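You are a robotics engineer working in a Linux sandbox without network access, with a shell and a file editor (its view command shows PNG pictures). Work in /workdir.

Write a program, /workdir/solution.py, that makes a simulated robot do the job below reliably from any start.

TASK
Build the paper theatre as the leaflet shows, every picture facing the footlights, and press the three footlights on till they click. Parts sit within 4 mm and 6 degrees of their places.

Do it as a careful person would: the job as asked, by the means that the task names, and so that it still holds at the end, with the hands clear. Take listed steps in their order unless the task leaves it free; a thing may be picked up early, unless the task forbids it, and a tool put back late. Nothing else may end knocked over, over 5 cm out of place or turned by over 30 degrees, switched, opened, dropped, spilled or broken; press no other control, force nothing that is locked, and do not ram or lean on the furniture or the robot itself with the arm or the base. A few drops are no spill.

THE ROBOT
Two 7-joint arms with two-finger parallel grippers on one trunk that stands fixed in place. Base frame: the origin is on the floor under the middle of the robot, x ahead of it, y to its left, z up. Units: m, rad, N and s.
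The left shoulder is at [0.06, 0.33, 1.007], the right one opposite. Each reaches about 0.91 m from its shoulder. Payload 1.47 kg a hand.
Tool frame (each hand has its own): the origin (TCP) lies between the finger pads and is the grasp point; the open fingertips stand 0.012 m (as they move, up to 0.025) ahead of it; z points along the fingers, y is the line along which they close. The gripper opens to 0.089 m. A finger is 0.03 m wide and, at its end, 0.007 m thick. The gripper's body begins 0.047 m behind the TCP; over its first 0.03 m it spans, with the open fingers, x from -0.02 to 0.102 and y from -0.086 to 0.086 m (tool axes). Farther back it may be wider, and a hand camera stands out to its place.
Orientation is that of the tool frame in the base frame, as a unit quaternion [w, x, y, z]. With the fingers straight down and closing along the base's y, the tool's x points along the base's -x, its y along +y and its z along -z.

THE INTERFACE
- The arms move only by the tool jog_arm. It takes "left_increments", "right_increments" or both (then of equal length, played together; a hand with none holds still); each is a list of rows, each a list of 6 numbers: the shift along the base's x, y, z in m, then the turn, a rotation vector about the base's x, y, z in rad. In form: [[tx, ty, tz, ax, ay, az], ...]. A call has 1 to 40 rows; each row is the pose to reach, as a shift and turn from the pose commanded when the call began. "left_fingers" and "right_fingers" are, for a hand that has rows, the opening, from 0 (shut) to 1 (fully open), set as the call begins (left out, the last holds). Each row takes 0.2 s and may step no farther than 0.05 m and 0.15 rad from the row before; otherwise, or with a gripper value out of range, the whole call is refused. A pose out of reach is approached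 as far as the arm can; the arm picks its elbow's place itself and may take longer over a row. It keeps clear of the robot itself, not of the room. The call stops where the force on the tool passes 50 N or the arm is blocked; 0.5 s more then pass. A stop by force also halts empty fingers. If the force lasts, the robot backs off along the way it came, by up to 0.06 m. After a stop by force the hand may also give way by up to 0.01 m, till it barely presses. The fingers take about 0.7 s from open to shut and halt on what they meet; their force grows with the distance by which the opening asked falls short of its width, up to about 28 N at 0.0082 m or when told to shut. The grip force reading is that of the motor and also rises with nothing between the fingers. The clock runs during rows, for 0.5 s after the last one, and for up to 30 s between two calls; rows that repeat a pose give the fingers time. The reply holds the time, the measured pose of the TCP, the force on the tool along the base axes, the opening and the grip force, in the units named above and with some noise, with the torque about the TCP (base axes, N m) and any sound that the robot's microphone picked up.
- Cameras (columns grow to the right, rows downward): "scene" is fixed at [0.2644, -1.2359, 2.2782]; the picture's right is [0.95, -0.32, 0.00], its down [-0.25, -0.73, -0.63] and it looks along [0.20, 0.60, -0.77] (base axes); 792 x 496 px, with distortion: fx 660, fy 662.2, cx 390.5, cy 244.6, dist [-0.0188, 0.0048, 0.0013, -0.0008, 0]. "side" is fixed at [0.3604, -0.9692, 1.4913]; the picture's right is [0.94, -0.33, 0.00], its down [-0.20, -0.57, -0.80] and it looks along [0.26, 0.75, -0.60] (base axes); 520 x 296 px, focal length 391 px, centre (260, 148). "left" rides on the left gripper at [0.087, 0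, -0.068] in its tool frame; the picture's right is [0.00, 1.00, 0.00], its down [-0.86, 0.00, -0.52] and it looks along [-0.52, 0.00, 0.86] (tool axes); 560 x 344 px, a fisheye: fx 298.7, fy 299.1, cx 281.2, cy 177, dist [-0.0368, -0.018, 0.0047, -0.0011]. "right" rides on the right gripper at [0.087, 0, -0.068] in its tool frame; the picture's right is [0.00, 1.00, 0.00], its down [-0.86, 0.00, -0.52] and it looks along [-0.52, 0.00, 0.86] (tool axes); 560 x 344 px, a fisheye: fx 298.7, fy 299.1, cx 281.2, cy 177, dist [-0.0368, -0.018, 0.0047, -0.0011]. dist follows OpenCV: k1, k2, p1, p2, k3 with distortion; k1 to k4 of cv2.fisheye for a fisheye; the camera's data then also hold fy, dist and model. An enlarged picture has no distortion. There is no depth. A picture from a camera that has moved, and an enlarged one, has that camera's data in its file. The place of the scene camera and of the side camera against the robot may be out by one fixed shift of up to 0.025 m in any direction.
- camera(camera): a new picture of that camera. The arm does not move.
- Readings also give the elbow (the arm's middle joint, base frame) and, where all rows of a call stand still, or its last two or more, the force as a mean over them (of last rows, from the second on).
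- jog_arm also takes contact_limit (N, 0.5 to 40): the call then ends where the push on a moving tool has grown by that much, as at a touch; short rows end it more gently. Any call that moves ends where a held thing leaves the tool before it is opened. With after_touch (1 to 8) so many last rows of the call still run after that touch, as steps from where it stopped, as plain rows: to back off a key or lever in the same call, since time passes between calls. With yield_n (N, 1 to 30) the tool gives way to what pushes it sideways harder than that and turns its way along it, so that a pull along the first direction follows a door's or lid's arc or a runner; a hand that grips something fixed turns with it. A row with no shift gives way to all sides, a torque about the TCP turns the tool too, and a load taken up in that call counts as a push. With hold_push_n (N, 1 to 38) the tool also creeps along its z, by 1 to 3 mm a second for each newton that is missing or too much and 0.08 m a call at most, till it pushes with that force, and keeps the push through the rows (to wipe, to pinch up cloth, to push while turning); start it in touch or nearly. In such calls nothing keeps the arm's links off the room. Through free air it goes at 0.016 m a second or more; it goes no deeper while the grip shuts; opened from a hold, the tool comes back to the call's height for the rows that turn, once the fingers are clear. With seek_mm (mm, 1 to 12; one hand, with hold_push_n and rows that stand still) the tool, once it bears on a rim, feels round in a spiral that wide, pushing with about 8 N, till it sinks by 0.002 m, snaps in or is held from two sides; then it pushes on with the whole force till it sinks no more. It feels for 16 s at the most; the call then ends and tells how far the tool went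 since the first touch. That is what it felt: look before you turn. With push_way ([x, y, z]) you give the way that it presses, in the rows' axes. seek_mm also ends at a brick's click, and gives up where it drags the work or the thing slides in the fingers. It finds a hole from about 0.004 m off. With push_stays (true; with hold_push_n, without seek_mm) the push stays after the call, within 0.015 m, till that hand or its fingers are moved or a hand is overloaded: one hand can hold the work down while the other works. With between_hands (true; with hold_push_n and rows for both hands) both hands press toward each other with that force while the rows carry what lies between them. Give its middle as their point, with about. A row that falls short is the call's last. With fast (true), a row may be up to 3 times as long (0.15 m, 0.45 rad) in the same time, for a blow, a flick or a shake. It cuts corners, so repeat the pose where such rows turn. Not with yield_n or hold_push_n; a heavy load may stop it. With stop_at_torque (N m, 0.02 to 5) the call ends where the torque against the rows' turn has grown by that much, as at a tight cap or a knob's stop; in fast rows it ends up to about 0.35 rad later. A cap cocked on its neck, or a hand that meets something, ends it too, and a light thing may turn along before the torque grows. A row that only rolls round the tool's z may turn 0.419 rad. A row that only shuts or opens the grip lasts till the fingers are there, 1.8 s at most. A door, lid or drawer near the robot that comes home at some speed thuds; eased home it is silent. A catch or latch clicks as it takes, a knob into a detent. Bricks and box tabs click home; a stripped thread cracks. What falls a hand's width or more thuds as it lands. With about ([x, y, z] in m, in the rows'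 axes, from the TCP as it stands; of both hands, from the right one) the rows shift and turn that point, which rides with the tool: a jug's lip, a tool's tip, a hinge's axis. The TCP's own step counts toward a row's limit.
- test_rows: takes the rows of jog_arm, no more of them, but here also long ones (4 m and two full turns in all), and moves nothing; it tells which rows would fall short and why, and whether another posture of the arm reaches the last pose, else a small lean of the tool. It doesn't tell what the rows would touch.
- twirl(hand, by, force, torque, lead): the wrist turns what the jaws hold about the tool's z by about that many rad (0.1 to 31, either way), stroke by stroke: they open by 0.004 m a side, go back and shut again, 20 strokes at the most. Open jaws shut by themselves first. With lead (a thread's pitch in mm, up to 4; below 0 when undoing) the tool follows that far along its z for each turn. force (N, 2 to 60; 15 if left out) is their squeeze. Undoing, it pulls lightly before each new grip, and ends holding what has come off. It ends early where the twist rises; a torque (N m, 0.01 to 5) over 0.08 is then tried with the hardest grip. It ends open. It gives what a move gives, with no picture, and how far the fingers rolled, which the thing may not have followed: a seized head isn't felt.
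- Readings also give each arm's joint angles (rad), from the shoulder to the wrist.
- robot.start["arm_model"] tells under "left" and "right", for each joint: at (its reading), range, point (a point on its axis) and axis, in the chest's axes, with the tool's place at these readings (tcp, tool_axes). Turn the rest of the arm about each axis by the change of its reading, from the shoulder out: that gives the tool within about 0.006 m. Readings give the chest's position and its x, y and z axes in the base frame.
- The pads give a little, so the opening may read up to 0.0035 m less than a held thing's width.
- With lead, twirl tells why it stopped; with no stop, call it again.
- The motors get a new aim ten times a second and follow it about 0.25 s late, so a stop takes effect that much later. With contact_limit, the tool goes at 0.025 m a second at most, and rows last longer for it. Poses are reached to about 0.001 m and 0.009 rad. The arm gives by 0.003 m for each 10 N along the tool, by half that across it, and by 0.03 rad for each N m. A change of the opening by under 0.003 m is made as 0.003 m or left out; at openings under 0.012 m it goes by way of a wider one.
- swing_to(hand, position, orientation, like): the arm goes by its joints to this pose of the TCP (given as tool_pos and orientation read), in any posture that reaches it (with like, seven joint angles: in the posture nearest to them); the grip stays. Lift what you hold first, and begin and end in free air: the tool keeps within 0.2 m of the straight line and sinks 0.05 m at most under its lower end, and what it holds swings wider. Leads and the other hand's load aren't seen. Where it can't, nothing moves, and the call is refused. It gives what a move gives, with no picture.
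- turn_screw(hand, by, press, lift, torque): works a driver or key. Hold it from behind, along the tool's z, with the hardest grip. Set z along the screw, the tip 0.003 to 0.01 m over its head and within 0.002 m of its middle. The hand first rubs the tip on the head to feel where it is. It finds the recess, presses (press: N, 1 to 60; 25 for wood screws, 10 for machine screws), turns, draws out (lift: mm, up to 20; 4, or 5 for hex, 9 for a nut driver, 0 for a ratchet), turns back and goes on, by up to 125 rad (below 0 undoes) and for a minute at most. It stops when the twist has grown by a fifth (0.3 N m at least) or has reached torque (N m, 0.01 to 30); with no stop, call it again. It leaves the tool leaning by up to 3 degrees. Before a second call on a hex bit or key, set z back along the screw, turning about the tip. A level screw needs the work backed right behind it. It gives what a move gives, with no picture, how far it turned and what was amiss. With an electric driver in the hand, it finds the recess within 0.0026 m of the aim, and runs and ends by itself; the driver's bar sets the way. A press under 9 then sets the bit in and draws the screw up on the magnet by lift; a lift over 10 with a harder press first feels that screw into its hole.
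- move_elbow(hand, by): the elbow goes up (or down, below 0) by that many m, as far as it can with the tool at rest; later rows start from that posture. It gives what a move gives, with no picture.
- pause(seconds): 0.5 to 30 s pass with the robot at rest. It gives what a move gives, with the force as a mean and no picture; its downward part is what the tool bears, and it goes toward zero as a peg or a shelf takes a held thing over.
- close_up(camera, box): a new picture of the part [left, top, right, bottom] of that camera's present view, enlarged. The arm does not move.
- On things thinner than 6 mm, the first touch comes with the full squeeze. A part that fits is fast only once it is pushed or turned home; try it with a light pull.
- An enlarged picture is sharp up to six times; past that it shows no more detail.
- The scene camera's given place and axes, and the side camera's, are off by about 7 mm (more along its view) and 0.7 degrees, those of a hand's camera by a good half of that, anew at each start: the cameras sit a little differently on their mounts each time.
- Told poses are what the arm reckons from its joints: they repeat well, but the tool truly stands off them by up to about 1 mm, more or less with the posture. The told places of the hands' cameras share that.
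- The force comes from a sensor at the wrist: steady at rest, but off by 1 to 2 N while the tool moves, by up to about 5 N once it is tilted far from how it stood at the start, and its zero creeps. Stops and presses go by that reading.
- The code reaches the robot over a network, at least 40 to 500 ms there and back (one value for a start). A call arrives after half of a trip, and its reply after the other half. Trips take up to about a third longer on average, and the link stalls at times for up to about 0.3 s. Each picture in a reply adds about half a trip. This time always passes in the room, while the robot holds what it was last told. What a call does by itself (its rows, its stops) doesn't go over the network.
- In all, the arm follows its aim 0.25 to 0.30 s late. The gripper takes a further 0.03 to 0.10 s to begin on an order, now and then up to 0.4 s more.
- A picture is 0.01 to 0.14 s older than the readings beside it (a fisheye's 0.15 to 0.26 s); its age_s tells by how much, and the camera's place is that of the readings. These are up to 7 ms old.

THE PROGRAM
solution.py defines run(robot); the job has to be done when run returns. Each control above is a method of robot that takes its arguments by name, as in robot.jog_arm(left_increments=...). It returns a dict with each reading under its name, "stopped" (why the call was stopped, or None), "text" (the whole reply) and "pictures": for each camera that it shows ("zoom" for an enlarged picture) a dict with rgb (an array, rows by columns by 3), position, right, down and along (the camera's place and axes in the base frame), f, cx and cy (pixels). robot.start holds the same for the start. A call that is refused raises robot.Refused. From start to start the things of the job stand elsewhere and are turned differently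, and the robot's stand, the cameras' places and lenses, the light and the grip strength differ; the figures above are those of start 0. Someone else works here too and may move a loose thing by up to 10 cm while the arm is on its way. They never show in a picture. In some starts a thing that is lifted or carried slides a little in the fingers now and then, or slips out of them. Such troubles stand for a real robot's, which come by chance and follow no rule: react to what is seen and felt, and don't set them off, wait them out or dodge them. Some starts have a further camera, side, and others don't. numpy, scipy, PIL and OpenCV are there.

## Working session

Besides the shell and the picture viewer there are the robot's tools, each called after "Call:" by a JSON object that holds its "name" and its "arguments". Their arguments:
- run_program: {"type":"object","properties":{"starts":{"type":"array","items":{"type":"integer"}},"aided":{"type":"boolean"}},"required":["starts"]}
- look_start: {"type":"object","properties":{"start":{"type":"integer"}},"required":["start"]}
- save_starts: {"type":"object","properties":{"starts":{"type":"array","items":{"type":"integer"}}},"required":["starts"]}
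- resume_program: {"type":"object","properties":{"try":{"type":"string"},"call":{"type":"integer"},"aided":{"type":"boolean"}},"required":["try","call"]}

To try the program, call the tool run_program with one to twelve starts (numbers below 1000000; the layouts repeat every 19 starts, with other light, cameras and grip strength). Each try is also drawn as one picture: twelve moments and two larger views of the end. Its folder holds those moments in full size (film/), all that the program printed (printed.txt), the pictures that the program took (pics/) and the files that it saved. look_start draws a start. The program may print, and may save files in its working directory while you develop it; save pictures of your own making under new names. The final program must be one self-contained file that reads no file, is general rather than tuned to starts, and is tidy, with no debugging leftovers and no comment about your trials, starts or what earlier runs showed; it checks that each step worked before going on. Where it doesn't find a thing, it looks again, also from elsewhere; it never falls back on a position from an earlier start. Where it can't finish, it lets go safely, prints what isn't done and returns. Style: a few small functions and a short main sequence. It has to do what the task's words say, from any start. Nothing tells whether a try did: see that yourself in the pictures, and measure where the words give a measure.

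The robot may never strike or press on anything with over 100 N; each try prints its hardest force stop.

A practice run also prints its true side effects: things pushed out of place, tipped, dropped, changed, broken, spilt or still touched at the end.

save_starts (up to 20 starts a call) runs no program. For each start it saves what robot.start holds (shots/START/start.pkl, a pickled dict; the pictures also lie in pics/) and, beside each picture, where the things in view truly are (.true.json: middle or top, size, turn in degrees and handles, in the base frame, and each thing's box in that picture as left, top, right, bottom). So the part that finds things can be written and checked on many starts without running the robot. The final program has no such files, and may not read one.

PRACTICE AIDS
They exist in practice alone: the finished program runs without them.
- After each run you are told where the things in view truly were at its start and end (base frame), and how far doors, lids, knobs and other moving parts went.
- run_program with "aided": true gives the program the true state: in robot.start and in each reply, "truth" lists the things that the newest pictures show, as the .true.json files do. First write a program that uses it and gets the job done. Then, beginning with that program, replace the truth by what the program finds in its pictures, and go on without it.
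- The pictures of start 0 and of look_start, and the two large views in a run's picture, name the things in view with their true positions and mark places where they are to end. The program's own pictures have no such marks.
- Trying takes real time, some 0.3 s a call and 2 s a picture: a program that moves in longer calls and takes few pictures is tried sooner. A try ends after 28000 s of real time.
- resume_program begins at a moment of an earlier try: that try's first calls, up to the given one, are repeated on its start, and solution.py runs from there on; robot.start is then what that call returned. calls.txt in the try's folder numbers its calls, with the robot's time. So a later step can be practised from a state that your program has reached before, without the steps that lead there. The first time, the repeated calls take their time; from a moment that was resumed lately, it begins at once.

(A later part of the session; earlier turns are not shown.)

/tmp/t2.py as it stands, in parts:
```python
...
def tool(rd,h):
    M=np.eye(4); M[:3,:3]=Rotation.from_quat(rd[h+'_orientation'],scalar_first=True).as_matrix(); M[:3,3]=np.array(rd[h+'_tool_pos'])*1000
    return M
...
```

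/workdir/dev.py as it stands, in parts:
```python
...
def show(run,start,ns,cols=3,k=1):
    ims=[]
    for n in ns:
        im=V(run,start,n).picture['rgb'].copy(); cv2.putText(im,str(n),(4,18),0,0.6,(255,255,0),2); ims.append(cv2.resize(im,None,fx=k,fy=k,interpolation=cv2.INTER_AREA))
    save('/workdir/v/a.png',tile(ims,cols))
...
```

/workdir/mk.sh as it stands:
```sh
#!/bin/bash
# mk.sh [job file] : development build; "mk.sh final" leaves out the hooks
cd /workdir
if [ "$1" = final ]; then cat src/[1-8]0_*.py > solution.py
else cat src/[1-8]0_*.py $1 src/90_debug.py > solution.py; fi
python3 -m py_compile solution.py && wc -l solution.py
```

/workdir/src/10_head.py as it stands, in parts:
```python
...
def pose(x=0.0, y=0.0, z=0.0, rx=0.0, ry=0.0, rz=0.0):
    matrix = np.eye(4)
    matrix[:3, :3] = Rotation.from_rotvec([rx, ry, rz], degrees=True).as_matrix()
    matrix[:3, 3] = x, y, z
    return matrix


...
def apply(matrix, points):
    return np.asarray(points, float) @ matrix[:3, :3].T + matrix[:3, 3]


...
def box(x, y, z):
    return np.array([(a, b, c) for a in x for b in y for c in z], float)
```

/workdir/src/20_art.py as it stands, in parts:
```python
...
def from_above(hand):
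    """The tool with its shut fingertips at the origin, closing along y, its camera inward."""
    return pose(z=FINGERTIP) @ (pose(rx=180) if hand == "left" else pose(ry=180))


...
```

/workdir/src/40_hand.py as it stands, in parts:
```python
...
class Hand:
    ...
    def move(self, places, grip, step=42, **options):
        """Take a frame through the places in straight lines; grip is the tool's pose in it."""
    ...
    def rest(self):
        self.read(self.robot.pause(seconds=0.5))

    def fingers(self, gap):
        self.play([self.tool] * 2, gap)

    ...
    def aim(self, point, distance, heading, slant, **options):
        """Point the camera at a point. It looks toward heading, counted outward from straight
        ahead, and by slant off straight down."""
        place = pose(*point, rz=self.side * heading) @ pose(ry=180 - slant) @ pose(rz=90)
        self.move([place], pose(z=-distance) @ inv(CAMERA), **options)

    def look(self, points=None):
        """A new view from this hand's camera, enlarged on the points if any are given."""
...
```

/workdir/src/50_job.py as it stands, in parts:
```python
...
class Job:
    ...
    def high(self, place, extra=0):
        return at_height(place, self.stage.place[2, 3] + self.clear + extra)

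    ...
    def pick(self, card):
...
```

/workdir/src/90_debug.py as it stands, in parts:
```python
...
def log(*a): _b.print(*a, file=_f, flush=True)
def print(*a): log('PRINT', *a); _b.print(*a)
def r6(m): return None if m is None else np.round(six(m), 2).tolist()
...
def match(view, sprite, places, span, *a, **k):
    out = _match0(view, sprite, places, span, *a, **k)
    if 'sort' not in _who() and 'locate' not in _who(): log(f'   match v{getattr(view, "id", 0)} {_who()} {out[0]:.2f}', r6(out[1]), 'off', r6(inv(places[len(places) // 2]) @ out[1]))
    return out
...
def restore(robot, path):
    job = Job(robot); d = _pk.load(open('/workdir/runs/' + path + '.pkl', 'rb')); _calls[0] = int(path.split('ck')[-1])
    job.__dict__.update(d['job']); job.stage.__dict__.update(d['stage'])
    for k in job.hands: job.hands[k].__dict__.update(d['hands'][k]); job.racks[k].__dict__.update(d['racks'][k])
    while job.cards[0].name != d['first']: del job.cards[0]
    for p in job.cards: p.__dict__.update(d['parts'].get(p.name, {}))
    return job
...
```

```bash
cd /workdir && for s in 19 24 32 23; do echo "--- $s"; grep -B7 "^Traceback" runs/024_start$s/log.txt | sed 's/ q \[.*\]//' | cut -c1-210; done; echo; grep -h "match\|fit" runs/024_start20/log.txt | cut -c1-170
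```

```text
--- 19
  #136 t397.3 r grasp/pick n5 at [601.1, -380.4, 859.4] e [0.0, 0.1, 0.3, -0.1, 0.1, -0.1] F [-0.5, 0.7, 0.1] gap 22.6 0.2 
  #137 t399.6 r grasp/pick n2 at [600.9, -380.7, 831.7] e [-0.2, -0.2, -0.4, -0.1, 0.1, -0.1] F [-0.3, 0.6, -0.1] gap 22.6 0.1 
  #138 t401.3 r fingers/grasp/pick n2 at [601.2, -380.4, 832.2] e [0.3, 0.3, 0.5, 0.4, -0.0, 0.1] F [-0.6, 0.7, 0.2] gap 3.0 20.4 
GRIP cottage [-0.47, 0.16, 0.16, 0.03, 0.32, -0.0] -167
  #139 t403.3 r pick n5 at [601.4, -380.5, 849.9] e [0.2, -0.1, -0.3, -0.2, -0.0, -0.1] F [-0.4, 0.6, -0.2] gap 3.0 20.4 
  #140 t405.6 r pick n5 at [600.6, -381.3, 1016.1] e [-0.5, -0.8, 0.2, 0.2, 0.0, -0.1] F [-0.6, 0.7, 0.0] gap 0.0 16.8 stopped in row 5 (
     TEXT heard: thud | stopped in row 5 (right hand): the held thing left the tool; the commanded pose is now the measured one
Traceback (most recent call last):
--- 24
  #99 t233.0 r fingers/grasp/pick n2 at [638.5, -302.5, 955.3] e [-0.2, 0.1, 0.0, -0.1, -0.1, -0.5] F [-0.1, 0.2, -0.3] gap 22.1 0.0 
  #100 t234.7 r grasp/pick n5 at [637.9, -303.6, 857.7] e [-0.5, -0.1, -0.6, 0.0, -0.0, 0.4] F [-0.1, 0.0, -0.5] gap 22.1 0.1 
  #101 t236.6 r grasp/pick n2 at [638.2, -303.4, 832.0] e [-0.2, 0.1, 0.7, -0.0, -0.2, -0.1] F [-0.1, 0.1, -0.7] gap 22.1 0.1 
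  #102 t237.8 r fingers/grasp/pick n2 at [638.2, -303.4, 832.1] e [0.0, 0.0, 0.1, -0.0, -0.0, 0.0] F [0.0, 0.0, -0.7] gap 2.6 22.2 
GRIP cottage [-0.14, -0.04, 0.8, 0.16, 0.0, -0.06] -132
  #103 t239.5 r pick n5 at [638.7, -303.2, 850.1] e [0.5, 0.2, 0.0, -0.0, -0.0, 0.0] F [-0.1, 0.3, -0.6] gap 0.0 19.1 stopped in row 5 (
     TEXT stopped in row 5 (right hand): the held thing left the tool; the commanded pose is now the measured one
Traceback (most recent call last):
--- 32
  #262 t565.3 l grasp/pick n5 at [595.5, 186.5, 826.5] e [0.0, 0.1, -0.5, -0.0, 0.1, -0.2] F [-0.1, -0.9, 1.3] gap 22.0 0.0 
  #263 t567.4 l grasp/pick n2 at [595.3, 186.2, 798.9] e [-0.2, -0.2, 0.9, -0.0, -0.1, -0.2] F [0.0, -0.9, 1.3] gap 22.0 0.1 
  #264 t569.0 l fingers/grasp/pick n2 at [595.1, 186.2, 798.0] e [-0.2, 0.0, -0.9, -0.0, 0.0, 0.5] F [0.2, -0.9, 1.4] gap 2.7 25.2 
GRIP left fern [0.24, -0.18, 0.03, 0.05, -0.0, 0.35] -177
  #265 t570.7 l pick n5 at [595.1, 186.4, 816.0] e [0.0, 0.2, -0.0, 0.0, 0.0, 0.0] F [0.0, -0.9, 1.3] gap 2.7 25.2 
  #266 t572.5 l pick n5 at [595.9, 186.1, 983.1] e [0.4, -0.3, 0.6, -0.1, 0.1, -0.3] F [0.0, -0.9, 1.3] gap 0.0 14.5 
     TEXT heard: thud
Traceback (most recent call last):
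--- 23
  #261 t482.6 r grasp/pick n2 at [616.5, -577.2, 798.0] e [0.1, -0.4, -0.7, -0.2, -0.0, -0.2] F [0.4, -0.3, -0.1] gap 22.1 0.0 
  #262 t484.1 r fingers/grasp/pick n2 at [616.5, -577.2, 798.0] e [0.0, 0.0, 0.0, 0.4, -0.1, -0.0] F [0.6, -0.2, 0.2] gap 2.9 25.1 
GRIP right fern [0.23, 0.24, -0.61, 0.09, 0.26, -0.23] -3
  #263 t485.7 r pick n5 at [616.5, -577.2, 816.5] e [0.0, 0.0, 0.5, 0.0, 0.0, 0.0] F [0.6, -0.2, -0.2] gap 2.9 25.6 
  #264 t487.7 r pick n7 at [612.9, -576.2, 984.3] e [-0.4, -0.4, 0.0, -0.2, 0.5, 0.3] F [0.6, -0.3, 0.0] gap 2.9 25.2 
  #265 t489.6 r put n9 at [587.9, -338.7, 983.5] e [6.0, -55.3, -0.1, -0.4, -0.0, -0.4] F [0.4, -0.7, -0.2] gap 0.0 21.3 stopped in row 7 (
     TEXT heard: thud | stopped in row 7 (right hand): the held thing left the tool; the commanded pose is now the measured one
Traceback (most recent call last):

   match v1 guesses/calibrate 0.70 [656.0, -127.0, 770.0, 0.0, 0.0, 90.0] off [-6.0, 27.0, 0.0, -0.0, -0.0, -90.0]
   match v2 calibrate 0.64 [664.83, -130.47, 762.0, 0.0, 0.0, 87.0] off [-3.47, -8.83, -8.0, 0.0, 0.0, -3.0]
   fit v2 stage from [664.83, -130.47, 762.0, 0.0, 0.0, 87.0] moved [1.55, 5.29, 4.27, 0.22, -0.08, 0.49]
   match v3 calibrate 0.74 [662.31, -121.32, 770.0, 0.0, 0.0, 87.0] off [5.68, -6.31, 0.0, 0.0, 0.0, -3.0]
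   fit v3 stage from [662.31, -121.32, 770.0, 0.0, 0.0, 87.0] moved [0.28, -0.87, -0.85, 0.14, -0.3, 0.54]
   match v4 calibrate 0.76 [671.14, -124.79, 770.0, 0.0, 0.0, 87.0] off [2.21, -15.14, 0.0, 0.0, 0.0, -3.0]
   fit v4 stage from [671.14, -124.79, 770.0, 0.0, 0.0, 87.0] moved [1.23, 0.54, 1.37, -0.07, -0.43, 0.58]
   match v5 calibrate 0.70 [662.31, -121.32, 770.0, 0.0, 0.0, 87.0] off [5.68, -6.31, 0.0, 0.0, 0.0, -3.0]
   fit v5 stage from [662.31, -121.32, 770.0, 0.0, 0.0, 87.0] moved [-0.81, -1.18, 3.93, 0.32, -0.45, 0.68]
   match v6 guesses/find 0.65 [679.8, -402.97, 759.84, 0.0, 0.0, -84.0] off [-4.55, 14.6, 0.0, 0.0, 0.0, 6.0]
   match v7 find 0.79 [682.35, -399.58, 759.84, 0.0, 0.0, -82.0] off [-3.1, 2.89, 0.0, 0.0, 0.0, 2.0]
   fit v7 pale rack from [682.35, -399.58, 759.84, 0.0, 0.0, -82.0] moved [1.58, 1.28, 0.0, 0.0, 0.0, -0.47]
   match v9 guesses/calibrate 0.65 [668.19, -124.52, 770.34, 0.0, 0.0, 90.0] off [-3.0, -3.0, 0.0, -0.0, -0.0, -90.0]
   match v10 calibrate 0.59 [659.21, -124.05, 778.34, 0.0, 0.0, 87.0] off [0.47, 8.99, 8.0, 0.0, 0.0, -3.0]
   match v11 guesses/calibrate 0.72 [662.19, -124.52, 770.34, 0.0, 0.0, 90.0] off [3.0, -3.0, 0.0, -0.0, -0.0, -90.0]
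   match v12 calibrate 0.59 [659.2, -124.37, 778.34, 0.0, 0.0, 87.0] off [0.16, 3.0, 8.0, 0.0, 0.0, -3.0]
   match v13 guesses/calibrate 0.57 [665.19, -124.52, 770.34, 0.0, 0.0, 90.0] off [0.0, -3.0, 0.0, -0.0, -0.0, -90.0]
   match v14 calibrate 0.58 [659.2, -124.21, 778.34, 0.0, 0.0, 87.0] off [0.31, 5.99, 8.0, 0.0, 0.0, -3.0]
   match v15 guesses/calibrate 0.75 [662.19, -130.52, 770.34, 0.0, 0.0, 90.0] off [3.0, 3.0, 0.0, -0.0, -0.0, -90.0]
   match v16 calibrate 0.59 [659.51, -124.38, 778.34, 0.0, 0.0, 87.0] off [6.15, 2.68, 8.0, 0.0, 0.0, -3.0]
```

```bash
cd /workdir && ls runs/024_start23/film; python3 -c "
import cv2
a=cv2.imread('runs/024_start23/film.png'); print(a.shape)"
```

```text
00_0s.png
01_24s.png
02_51s.png
03_79s.png
04_107s.png
05_136s.png
06_165s.png
07_211s.png
08_265s.png
09_331s.png
10_414s.png
11_490s.png
(1000, 1280, 3)
```

```bash
cd /workdir && grep -il "buckl\|spoil" -r runs --include=*.txt | head; ls runs/024_start23/ck*| tr '\n' ' '; cat > e.py <<'E'
FROM=4
def run(robot):
    job=restore(robot,'024_start23/ck255'); _calls[0]=265
    hand,left=job.hands['right'],job.hands['left']
    rack,stage=job.racks['right'],job.stage
    card=job.cards[0]
    hand.aim(rack.place[:3,3],300,90,0,gap=89)
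    hand.look()
    hand.aim((626,-398,760),200,90,0)
    hand.look(apply(pose(626,-398,760),box((-50,50),(-50,50),(0,))))
    log('CALLS',_calls[0])
E
./mk.sh e.py
```

```text
runs/024_start23/ck113.pkl runs/024_start23/ck133.pkl runs/024_start23/ck153.pkl runs/024_start23/ck173.pkl runs/024_start23/ck194.pkl runs/024_start23/ck214.pkl runs/024_start23/ck235.pkl runs/024_start23/ck255.pkl runs/024_start23/ck71.pkl runs/024_start23/ck91.pkl 963 solution.py
```

Call:
{"name": "resume_program", "arguments": {"try": "024_start23", "call": 265}}

```text
start 23: the program ran to its end; ended at 494 s after 4 calls; force stops 0; side effects: none; picture: runs/025_start23/film.png
truly, at the start (base frame, m): theatre stage middle [0.71, -0.186, 0.758], turned -85.0 degrees; night sky backdrop middle [0.768, 0.085, 0.814], turned -90.0 degrees; pine cut-out middle [0.71, 0.16, 0.81], turned -90.0 degrees; pine cut-out middle [0.783, -0.554, 0.81], turned -87.0 degrees; cottage cut-out middle [0.651, -0.41, 0.782], turned -87.0 degrees; left oak cut-out middle [0.782, -0.486, 0.809], turned -87.0 degrees; right oak cut-out middle [0.708, 0.013, 0.809], turned -90.0 degrees; deer cut-out middle [0.645, 0.086, 0.785], turned -90.0 degrees; fern cut-out middle [0.645, 0.16, 0.77], turned -90.0 degrees; fern cut-out middle [0.658, -0.55, 0.77], turned -87.0 degrees; fox cut-out middle [0.645, 0.01, 0.774], turned -90.0 degrees; toadstool cut-out middle [0.655, -0.48, 0.769], turned -87.0 degrees; hare cut-out middle [0.59, 0.16, 0.773], turned -90.0 degrees; left curtain pillar middle [0.708, 0.083, 0.819], turned -90.0 degrees; right curtain pillar middle [0.778, -0.401, 0.819], turned -87.0 degrees; star crest middle [0.59, 0.055, 0.768], turned -90.0 degrees
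truly, at the end (base frame, m): theatre stage middle [0.601, -0.196, 0.758], turned -88.0 degrees; night sky backdrop middle [0.669, -0.194, 0.825], turned -88.0 degrees; pine cut-out middle [0.641, -0.135, 0.821], turned -88.0 degrees; pine cut-out middle [0.644, -0.254, 0.821], turned -88.0 degrees; cottage cut-out middle [0.643, -0.189, 0.793], turned -88.0 degrees; left oak cut-out middle [0.615, -0.126, 0.82], turned -88.0 degrees; right oak cut-out middle [0.619, -0.265, 0.82], turned -88.0 degrees; deer cut-out middle [0.617, -0.221, 0.796], turned -88.0 degrees; fern cut-out middle [0.589, -0.136, 0.781], turned -88.0 degrees; fern cut-out middle [0.626, -0.398, 0.76], turned -86.0 degrees; fox cut-out middle [0.59, -0.182, 0.785], turned -88.0 degrees; toadstool cut-out middle [0.612, -0.481, 0.769], turned -88.0 degrees; hare cut-out middle [0.59, 0.16, 0.773], turned -90.0 degrees; left curtain pillar middle [0.707, 0.083, 0.819], turned -90.0 degrees; right curtain pillar middle [0.739, -0.404, 0.819], turned -88.0 degrees; star crest middle [0.59, 0.055, 0.768], turned -90.0 degrees
```

```bash
cd /workdir && cut -c1-200 runs/025_start23/log.txt; python3 -c "
from dev import *
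show(25,23,[1,2],2,0.9)"
```

```text
  #266 t492.0 r aim n9 at [642.1, -519.8, 956.3] e [0.3, -0.2, 0.2, -0.1, -0.0, 0.1] F [0.6, -0.1, -0.1] gap 88.9 0.1 q [-0.1, 0.9, -0.8, 1.0, 1.0, 1.9, -2.3] 
  #267 view 1 r  (344, 560)
  #268 t493.8 r aim n5 at [625.7, -436.9, 856.7] e [-0.3, 0.4, -0.1, 0.0, -0.0, 0.1] F [0.4, -0.1, 0.2] gap 88.9 0.0 q [0.2, 0.8, -0.9, 1.5, 1.1, 1.6, -2.4] 
  #269 view 2 r  (560, 560)
CALLS 269
real 5 cpu 1
```

View /workdir/v/a.png

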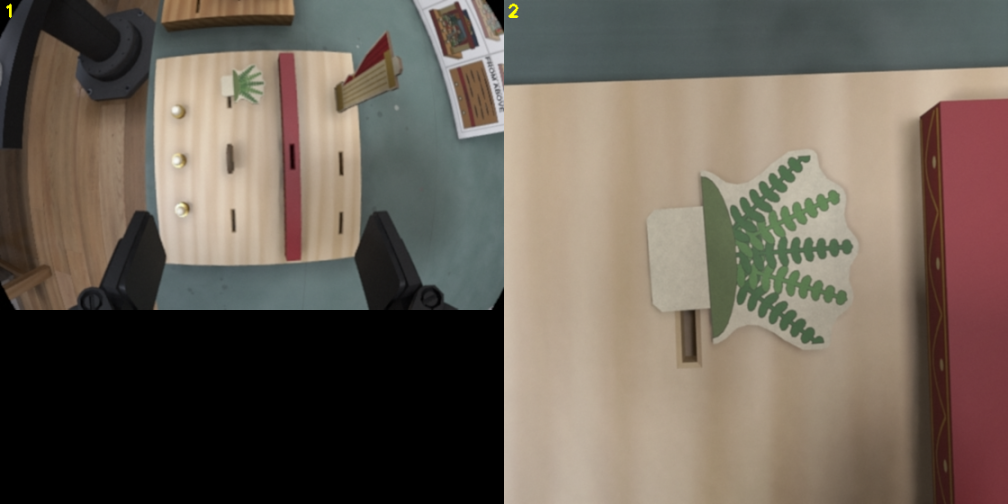

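```bash
cd /workdir && cat > e.py <<'E'
FROM=4
def run(robot):
    job=restore(robot,'024_start23/ck255'); _calls[0]=269
    hand,left=job.hands['right'],job.hands['left']
    rack,stage=job.racks['right'],job.stage
    card=job.cards[0]
    v=hand.look(apply(pose(626,-398,760),box((-50,50),(-50,50),(0,))))
    s,p=match(v,card.sprite,[pose(626,-398,rack.place[2,3]+1.5,rz=a)@pose(rx=-90) for a in range(-100,-70)],30)
    flat=p@pose(rx=90)@pose(z=-1.5)
    g=pose(0,-16.5,0,rz=-90)@from_above('right')
    hand.move([job.high(hand.tool,30)],pose())
    hand.move([job.high(flat),flat@pose(z=12)],g,gap=32)
    hand.move([flat@pose(z=-4)],g,step=1,contact_limit=4)
    z=(inv(flat)@hand.tool@inv(g))[2,3]; log('TOUCH',z)
    flat=flat@pose(z=z+0.6)
    hand.move([flat],g)
    for d in DS:
        hand.fingers(24-d); hand.rest()
        log('SQUEEZE',d,hand.gap,hand.reply['right_gripper_force'])
        hand.move([flat@pose(z=12)],g,step=4)
        match(hand.look(apply(flat,box((-40,40),(-40,40),(0,)))),card.sprite,[pose(z=h)@p for h in (0,6,12)],5)
        hand.move([flat],g,step=4)
        hand.fingers(32)
    hand.move([flat@pose(z=60)],g)
DS=(1,2,3)
E
./mk.sh e.py
```

```text
977 solution.py
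```

Call:
{"name": "resume_program", "arguments": {"try": "025_start23", "call": 269}}

```text
start 23: the program ran to its end; ended at 531 s after 24 calls; force stops 0; side effects: none; picture: runs/026_start23/film.png
truly, at the start (base frame, m): theatre stage middle [0.71, -0.186, 0.758], turned -85.0 degrees; night sky backdrop middle [0.768, 0.085, 0.814], turned -90.0 degrees; pine cut-out middle [0.71, 0.16, 0.81], turned -90.0 degrees; pine cut-out middle [0.783, -0.554, 0.81], turned -87.0 degrees; cottage cut-out middle [0.651, -0.41, 0.782], turned -87.0 degrees; left oak cut-out middle [0.782, -0.486, 0.809], turned -87.0 degrees; right oak cut-out middle [0.708, 0.013, 0.809], turned -90.0 degrees; deer cut-out middle [0.645, 0.086, 0.785], turned -90.0 degrees; fern cut-out middle [0.645, 0.16, 0.77], turned -90.0 degrees; fern cut-out middle [0.658, -0.55, 0.77], turned -87.0 degrees; fox cut-out middle [0.645, 0.01, 0.774], turned -90.0 degrees; toadstool cut-out middle [0.655, -0.48, 0.769], turned -87.0 degrees; hare cut-out middle [0.59, 0.16, 0.773], turned -90.0 degrees; left curtain pillar middle [0.708, 0.083, 0.819], turned -90.0 degrees; right curtain pillar middle [0.778, -0.401, 0.819], turned -87.0 degrees; star crest middle [0.59, 0.055, 0.768], turned -90.0 degrees
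truly, at the end (base frame, m): theatre stage middle [0.601, -0.196, 0.758], turned -88.0 degrees; night sky backdrop middle [0.669, -0.194, 0.825], turned -88.0 degrees; pine cut-out middle [0.641, -0.135, 0.821], turned -88.0 degrees; pine cut-out middle [0.644, -0.254, 0.821], turned -88.0 degrees; cottage cut-out middle [0.643, -0.189, 0.793], turned -88.0 degrees; left oak cut-out middle [0.615, -0.126, 0.82], turned -88.0 degrees; right oak cut-out middle [0.619, -0.265, 0.82], turned -88.0 degrees; deer cut-out middle [0.617, -0.221, 0.796], turned -88.0 degrees; fern cut-out middle [0.589, -0.136, 0.781], turned -88.0 degrees; fern cut-out middle [0.555, -0.267, 0.774], turned -69.0 degrees; fox cut-out middle [0.59, -0.182, 0.785], turned -88.0 degrees; toadstool cut-out middle [0.613, -0.481, 0.769], turned -88.0 degrees; hare cut-out middle [0.59, 0.16, 0.773], turned -90.0 degrees; left curtain pillar middle [0.707, 0.083, 0.819], turned -90.0 degrees; right curtain pillar middle [0.732, -0.404, 0.819], turned -88.0 degrees; star crest middle [0.59, 0.055, 0.768], turned -90.0 degrees
```

```bash
cd /workdir && sed 's/ q \[.*\]//' runs/026_start23/log.txt | cut -c1-180; python3 -c "
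from dev import *
show(26,23,[2,3,4],3,0.7)"
```

```text
  #270 view 1 r  (560, 560)
   match v1  0.21 [654.3, -378.62, 760.83, -64.26, 76.58, -76.58] off [-16.84, 0.0, 29.88, -0.0, 15.0, -0.0]
  #271 t496.9 r  n5 at [619.5, -381.4, 960.5] e [-0.2, -0.4, 0.2, 0.0, -0.2, -0.0] F [0.6, -0.3, 0.1] gap 88.9 0.1 
  #272 t501.9 r  n22 at [638.7, -376.2, 796.5] e [0.7, -0.4, 0.6, 0.1, -0.4, 0.0] F [-1.0, -0.5, 1.7] gap 31.7 0.0 
  #273 t507.8 r  n33 at [638.2, -375.2, 784.3] e [0.2, 0.6, 4.4, -0.0, -0.3, 0.0] F [-1.5, -0.3, 1.3] gap 31.7 0.1 stopped in row 26 
TOUCH 0.4720074412364852
  #274 t508.8 r  n2 at [637.6, -376.2, 784.6] e [-0.4, -0.4, -0.4, -0.1, 0.0, 0.1] F [-1.4, -0.3, 1.0] gap 31.7 0.0 
  #275 t510.0 r fingers n2 at [637.6, -376.2, 785.0] e [0.0, 0.0, 0.4, 0.0, 0.2, -0.1] F [-1.4, -0.3, 1.0] gap 22.9 0.1 
SQUEEZE 1 22.9 0.1
  #277 t512.6 r  n5 at [637.9, -375.8, 796.6] e [-0.1, -0.0, -0.4, 0.0, 0.3, -0.1] F [-1.0, -0.5, -0.5] gap 22.9 0.1 
  #278 view 2 r  (560, 560)
   match v2  0.11 [660.0, -375.06, 760.83, -64.26, 76.58, -76.58] off [-4.5, 6.0, 5.0, 0.0, 0.0, -0.0]
  #279 t514.4 r  n5 at [638.2, -375.4, 785.3] e [0.2, 0.4, 0.3, 0.1, -0.4, -0.1] F [-1.1, -0.2, 1.3] gap 22.9 0.1 
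  #280 t515.6 r fingers n2 at [638.6, -375.5, 785.1] e [0.4, -0.1, -0.2, 0.0, -0.0, -0.0] F [-1.1, 0.1, 0.7] gap 31.7 0.0 
  #281 t516.8 r fingers n2 at [638.6, -375.5, 785.4] e [0.0, 0.0, 0.3, 0.0, 0.1, 0.0] F [-1.2, 0.0, 1.1] gap 21.6 0.1 
SQUEEZE 2 21.6 0.0
  #283 t519.5 r  n5 at [637.7, -376.1, 796.7] e [-0.3, -0.3, -0.3, 0.1, -0.0, -0.1] F [-0.2, -0.1, 0.5] gap 21.6 0.1 
  #284 view 3 r  (560, 560)
   match v3  0.11 [660.0, -375.06, 760.83, -64.26, 76.58, -76.58] off [-4.5, 6.0, 5.0, 0.0, 0.0, -0.0]
  #285 t521.3 r  n5 at [638.0, -375.6, 784.8] e [-0.0, 0.2, -0.2, 0.1, -0.1, -0.1] F [-0.6, -0.1, 0.9] gap 21.6 0.1 
  #286 t522.5 r fingers n2 at [638.0, -375.6, 785.1] e [0.0, 0.0, 0.3, 0.0, 0.2, 0.0] F [-0.5, -0.1, 0.8] gap 31.7 0.2 
  #287 t523.7 r fingers n2 at [637.9, -375.7, 785.0] e [-0.1, -0.1, -0.1, -0.0, -0.1, -0.1] F [-0.6, -0.1, 0.0] gap 20.8 0.1 
SQUEEZE 3 20.8 0.2
  #289 t526.4 r  n5 at [637.8, -376.1, 796.3] e [-0.2, -0.3, -0.7, 0.1, -0.0, 0.2] F [-0.1, -0.1, -0.2] gap 20.8 0.1 
  #290 view 4 r  (560, 560)
   match v4  0.11 [660.0, -375.06, 760.83, -64.26, 76.58, -76.58] off [-4.5, 6.0, 5.0, 0.0, 0.0, -0.0]
  #291 t528.2 r  n5 at [638.5, -375.8, 785.2] e [0.5, -0.0, 0.2, 0.1, -0.2, 0.4] F [-0.4, 0.0, 0.4] gap 20.8 0.1 
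  #292 t529.4 r fingers n2 at [638.4, -375.8, 785.2] e [-0.1, 0.0, 0.0, -0.4, 0.4, -0.6] F [-0.6, 0.0, 0.2] gap 31.7 0.0 
  #293 t530.6 r  n3 at [637.7, -375.6, 845.3] e [-0.3, 0.2, 0.3, 0.0, 0.1, 0.2] F [0.4, -0.2, 0.0] gap 31.7 0.0 
real 36 cpu 2
```

```bash
cd /workdir && python3 -c "
from dev import *
show(26,23,[1,2,4],3,0.7)"
```

```text
(no output)
```

View /workdir/v/a.png

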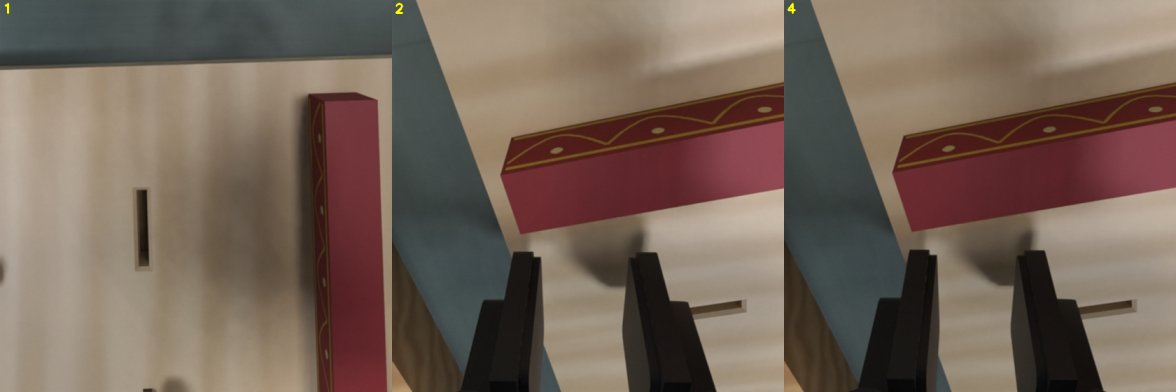

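```bash
cd /workdir && sed -i 's/_calls\[0\]=269/_calls[0]=265/; s/^    v=hand.look(apply(pose(626/    hand.aim((626,-398,760),260,90,0,gap=89); hand.rest()\n    v=hand.look(apply(pose(626/; s/^    flat=p@pose(rx=90)/    if s<0.35: return\n    flat=p@pose(rx=90)/' e.py && ./mk.sh e.py
```

```text
979 solution.py
```

Call:
{"name": "resume_program", "arguments": {"try": "024_start23", "call": 265}}

```text
start 23: the program ran to its end; ended at 494 s after 3 calls; force stops 0; side effects: none; picture: runs/027_start23/film.png
truly, at the start (base frame, m): theatre stage middle [0.71, -0.186, 0.758], turned -85.0 degrees; night sky backdrop middle [0.768, 0.085, 0.814], turned -90.0 degrees; pine cut-out middle [0.71, 0.16, 0.81], turned -90.0 degrees; pine cut-out middle [0.783, -0.554, 0.81], turned -87.0 degrees; cottage cut-out middle [0.651, -0.41, 0.782], turned -87.0 degrees; left oak cut-out middle [0.782, -0.486, 0.809], turned -87.0 degrees; right oak cut-out middle [0.708, 0.013, 0.809], turned -90.0 degrees; deer cut-out middle [0.645, 0.086, 0.785], turned -90.0 degrees; fern cut-out middle [0.645, 0.16, 0.77], turned -90.0 degrees; fern cut-out middle [0.658, -0.55, 0.77], turned -87.0 degrees; fox cut-out middle [0.645, 0.01, 0.774], turned -90.0 degrees; toadstool cut-out middle [0.655, -0.48, 0.769], turned -87.0 degrees; hare cut-out middle [0.59, 0.16, 0.773], turned -90.0 degrees; left curtain pillar middle [0.708, 0.083, 0.819], turned -90.0 degrees; right curtain pillar middle [0.778, -0.401, 0.819], turned -87.0 degrees; star crest middle [0.59, 0.055, 0.768], turned -90.0 degrees
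truly, at the end (base frame, m): theatre stage middle [0.601, -0.196, 0.758], turned -88.0 degrees; night sky backdrop middle [0.669, -0.194, 0.825], turned -88.0 degrees; pine cut-out middle [0.641, -0.135, 0.821], turned -88.0 degrees; pine cut-out middle [0.644, -0.254, 0.821], turned -88.0 degrees; cottage cut-out middle [0.643, -0.189, 0.793], turned -88.0 degrees; left oak cut-out middle [0.615, -0.126, 0.82], turned -88.0 degrees; right oak cut-out middle [0.619, -0.265, 0.82], turned -88.0 degrees; deer cut-out middle [0.617, -0.221, 0.796], turned -88.0 degrees; fern cut-out middle [0.589, -0.136, 0.781], turned -88.0 degrees; fern cut-out middle [0.555, -0.267, 0.774], turned -69.0 degrees; fox cut-out middle [0.59, -0.182, 0.785], turned -88.0 degrees; toadstool cut-out middle [0.612, -0.481, 0.769], turned -88.0 degrees; hare cut-out middle [0.59, 0.16, 0.773], turned -90.0 degrees; left curtain pillar middle [0.707, 0.083, 0.819], turned -90.0 degrees; right curtain pillar middle [0.739, -0.404, 0.819], turned -88.0 degrees; star crest middle [0.59, 0.055, 0.768], turned -90.0 degrees
```

```bash
cd /workdir && sed 's/ q \[.*\]//' runs/027_start23/log.txt | cut -c1-180 | grep -v "view\| n[25] at.*gap 31"
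```

```text
  #266 t492.5 r aim n9 at [626.0, -437.2, 917.1] e [0.0, 0.1, 0.3, 0.1, -0.0, 0.3] F [1.2, -0.3, -0.1] gap 88.9 0.2 
     TEXT heard: thud
   match v1  0.18 [659.82, -411.74, 760.83, -77.24, 55.09, -55.09] off [16.63, 0.0, 32.49, -0.0, -14.0, 0.0]
real 6 cpu 1
```

```bash
cd /workdir && cat > e.py <<'E'
FROM=14
def run(robot):
    job=restore(robot,'018_start14/ck357')
    hand=job.hands['left']
    rack,stage=job.racks['left'],job.stage
    card=job.cards[0]
    job.pick(card)
    hand.move([rack.place@pose(-35,-55,16,rx=-25)],card.grip)
    hand.fingers(70)
    hand.move([job.high(hand.tool,30)],pose())
    c=apply(rack.place,(-35,-50,0))
    hand.aim(c,260,90,0,gap=89); hand.rest()
    v=hand.look(apply(pose(*c),box((-70,70),(-70,70),(0,))))
    s,p=match(v,card.sprite,[pose(*c+(0,0,1.5),rz=a)@pose(rx=-90) for a in range(-120,-60)],40)
    if s<0.35: return
    flat=p@pose(rx=90)@pose(z=-1.5)
    g=pose(0,-16.5,0,rz=-90)@from_above('right')
    hand.move([job.high(flat),flat@pose(z=12)],g,gap=32)
    hand.move([flat@pose(z=-4)],g,step=1,contact_limit=4)
    z=(inv(flat)@hand.tool@inv(g))[2,3]; log('TOUCH',z)
    flat=flat@pose(z=z+0.6)
    hand.move([flat],g)
    log('CALLS',_calls[0],r6(p),r6(flat))
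    for d in DS:
        hand.fingers(24-d); hand.rest()
        log('SQUEEZE',d,hand.gap,hand.reply['left_gripper_force'])
        hand.move([flat@pose(z=12)],g,step=4)
        match(hand.look(apply(flat,box((-40,40),(-40,40),(0,)))),card.sprite,[pose(z=h)@p for h in (0,6,12)],5)
        hand.move([flat],g,step=4)
        hand.fingers(32)
    hand.move([flat@pose(z=60)],g)
DS=(1,2)
E
./mk.sh e.py
```

```text
984 solution.py
```

Call:
{"name": "resume_program", "arguments": {"try": "018_start14", "call": 357}}

```text
start 14: the program ran to its end; ended at 745 s after 31 calls; force stops 0; side effects: none; picture: runs/028_start14/film.png
truly, at the start (base frame, m): theatre stage middle [0.619, -0.091, 0.758], turned -97.0 degrees; night sky backdrop middle [0.718, 0.185, 0.814], turned -90.0 degrees; pine cut-out middle [0.66, 0.26, 0.81], turned -90.0 degrees; pine cut-out middle [0.733, -0.457, 0.81], turned -91.0 degrees; cottage cut-out middle [0.61, -0.305, 0.782], turned -91.0 degrees; left oak cut-out middle [0.736, -0.389, 0.809], turned -91.0 degrees; right oak cut-out middle [0.658, 0.113, 0.809], turned -90.0 degrees; deer cut-out middle [0.595, 0.186, 0.785], turned -90.0 degrees; fern cut-out middle [0.595, 0.26, 0.77], turned -90.0 degrees; fern cut-out middle [0.608, -0.445, 0.77], turned -91.0 degrees; fox cut-out middle [0.595, 0.11, 0.774], turned -90.0 degrees; toadstool cut-out middle [0.609, -0.375, 0.769], turned -91.0 degrees; hare cut-out middle [0.54, 0.26, 0.773], turned -90.0 degrees; left curtain pillar middle [0.658, 0.183, 0.819], turned -90.0 degrees; right curtain pillar middle [0.738, -0.304, 0.819], turned -91.0 degrees; star crest middle [0.54, 0.155, 0.768], turned -90.0 degrees
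truly, at the end (base frame, m): theatre stage middle [0.551, -0.094, 0.758], turned -90.0 degrees; night sky backdrop middle [0.619, -0.094, 0.825], turned -90.0 degrees; pine cut-out middle [0.593, -0.035, 0.821], turned -90.0 degrees; pine cut-out middle [0.593, -0.154, 0.821], turned -90.0 degrees; cottage cut-out middle [0.593, -0.089, 0.793], turned -90.0 degrees; left oak cut-out middle [0.568, -0.025, 0.82], turned -90.0 degrees; right oak cut-out middle [0.567, -0.164, 0.82], turned -90.0 degrees; deer cut-out middle [0.567, -0.12, 0.796], turned -90.0 degrees; fern cut-out middle [0.541, -0.034, 0.781], turned -90.0 degrees; fern cut-out middle [0.541, -0.154, 0.781], turned -90.0 degrees; fox cut-out middle [0.541, -0.08, 0.785], turned -90.0 degrees; toadstool cut-out middle [0.515, -0.055, 0.78], turned -90.0 degrees; hare cut-out middle [0.515, -0.124, 0.784], turned -90.0 degrees; left curtain pillar middle [0.516, -0.008, 0.83], turned -91.0 degrees; right curtain pillar middle [0.515, -0.18, 0.83], turned -90.0 degrees; star crest middle [0.585, 0.221, 0.76], turned -89.0 degrees
```

```bash
cd /workdir && sed 's/ q \[.*\]//' runs/028_start14/log.txt | cut -c1-180 | grep -v "view\|pick\| n[25] at.*gap 3[12]"; python3 -c "
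from dev import *
show(28,14,[2,3,4],3,0.7)"
```

```text
   fit v1 dark rack from [624.53, 185.07, 760.01, -0.0, -0.0, -90.05] moved [0.4, -0.47, 0.0, 0.0, 0.0, 0.06]
GRIP crest [0.15, -0.07, -0.22, 0.0, 0.0, -0.01] -235
  #367 t708.0 l  n9 at [585.1, 232.1, 810.2] e [-0.1, 0.1, -0.5, -0.2, -0.1, -0.2] F [2.0, 0.6, -1.1] gap 2.6 25.0 
  #368 t709.8 l fingers n2 at [585.1, 232.1, 810.4] e [0.0, 0.0, 0.2, 0.0, -0.0, 0.0] F [2.0, 0.4, -1.1] gap 69.6 0.0 
  #369 t711.5 l  n5 at [585.1, 231.7, 960.5] e [0.0, -0.4, -0.0, 0.1, -0.1, 0.0] F [1.8, 0.3, -1.5] gap 69.6 0.1 
  #370 t713.3 l aim n5 at [574.0, 258.9, 916.5] e [-0.1, -0.0, -0.3, 0.1, 0.5, -0.1] F [1.7, -0.6, -0.7] gap 88.8 0.1 
   match v2  0.85 [575.53, 220.69, 761.51, -69.75, 68.55, -68.55] off [-1.03, 0.0, 1.48, 0.0, -1.0, 0.0]
  #373 t722.2 l  n22 at [559.3, 220.6, 796.4] e [0.3, 0.2, -0.2, 0.1, 0.0, -0.2] F [0.7, 0.1, 0.0] gap 31.7 0.0 
  #374 t726.4 l  n17 at [558.8, 220.0, 784.0] e [-0.2, -0.4, 3.4, 0.1, 0.0, -0.2] F [0.5, 0.7, 0.2] gap 31.7 0.1 stopped in row 17 
TOUCH -0.611195317215568
CALLS 375 [575.53, 220.69, 761.51, -69.75, 68.55, -68.55] [575.53, 220.69, 760.0, 0.0, 0.0, -89.0]
  #376 t729.0 l fingers n2 at [559.6, 220.8, 784.2] e [0.8, 0.9, 0.2, -0.0, 0.0, -0.0] F [0.7, 0.3, -0.2] gap 24.1 3.9 
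SQUEEZE 1 24.1 3.4
  #378 t732.0 l  n5 at [559.0, 220.7, 796.4] e [-0.0, 0.3, -0.2, 0.1, -0.1, 0.3] F [0.5, 0.1, -0.2] gap 24.1 3.8 
   match v3  0.70 [572.03, 221.13, 767.51, -69.75, 68.55, -68.55] off [-0.5, 0.0, -3.5, 0.0, 0.0, 0.0]
  #380 t734.2 l  n5 at [558.5, 220.0, 785.1] e [-0.5, -0.4, 0.5, -0.5, 0.2, -0.2] F [0.7, 0.1, -0.4] gap 24.1 3.7 
  #382 t737.2 l fingers n2 at [558.3, 219.9, 785.0] e [0.0, 0.0, 0.0, -0.0, -0.0, 0.0] F [0.7, 0.2, -0.3] gap 24.1 5.1 
SQUEEZE 2 24.1 5.6
  #384 t740.2 l  n5 at [559.2, 220.6, 796.8] e [0.2, 0.2, 0.2, 0.1, 0.0, 0.3] F [0.7, 0.2, -0.6] gap 24.1 5.3 
   match v4  0.70 [572.53, 221.13, 767.51, -69.75, 68.55, -68.55] off [-0.5, 0.0, -3.0, 0.0, 0.0, 0.0]
  #386 t742.4 l  n5 at [559.7, 220.2, 785.0] e [0.7, -0.2, 0.4, 0.1, 0.0, -0.3] F [1.0, 0.4, 0.1] gap 24.1 5.3 
  #388 t745.2 l  n3 at [558.7, 220.4, 845.2] e [-0.3, 0.0, 0.6, 0.1, 0.0, 0.3] F [0.8, 0.2, -0.6] gap 31.7 0.0 
real 59 cpu 3
```

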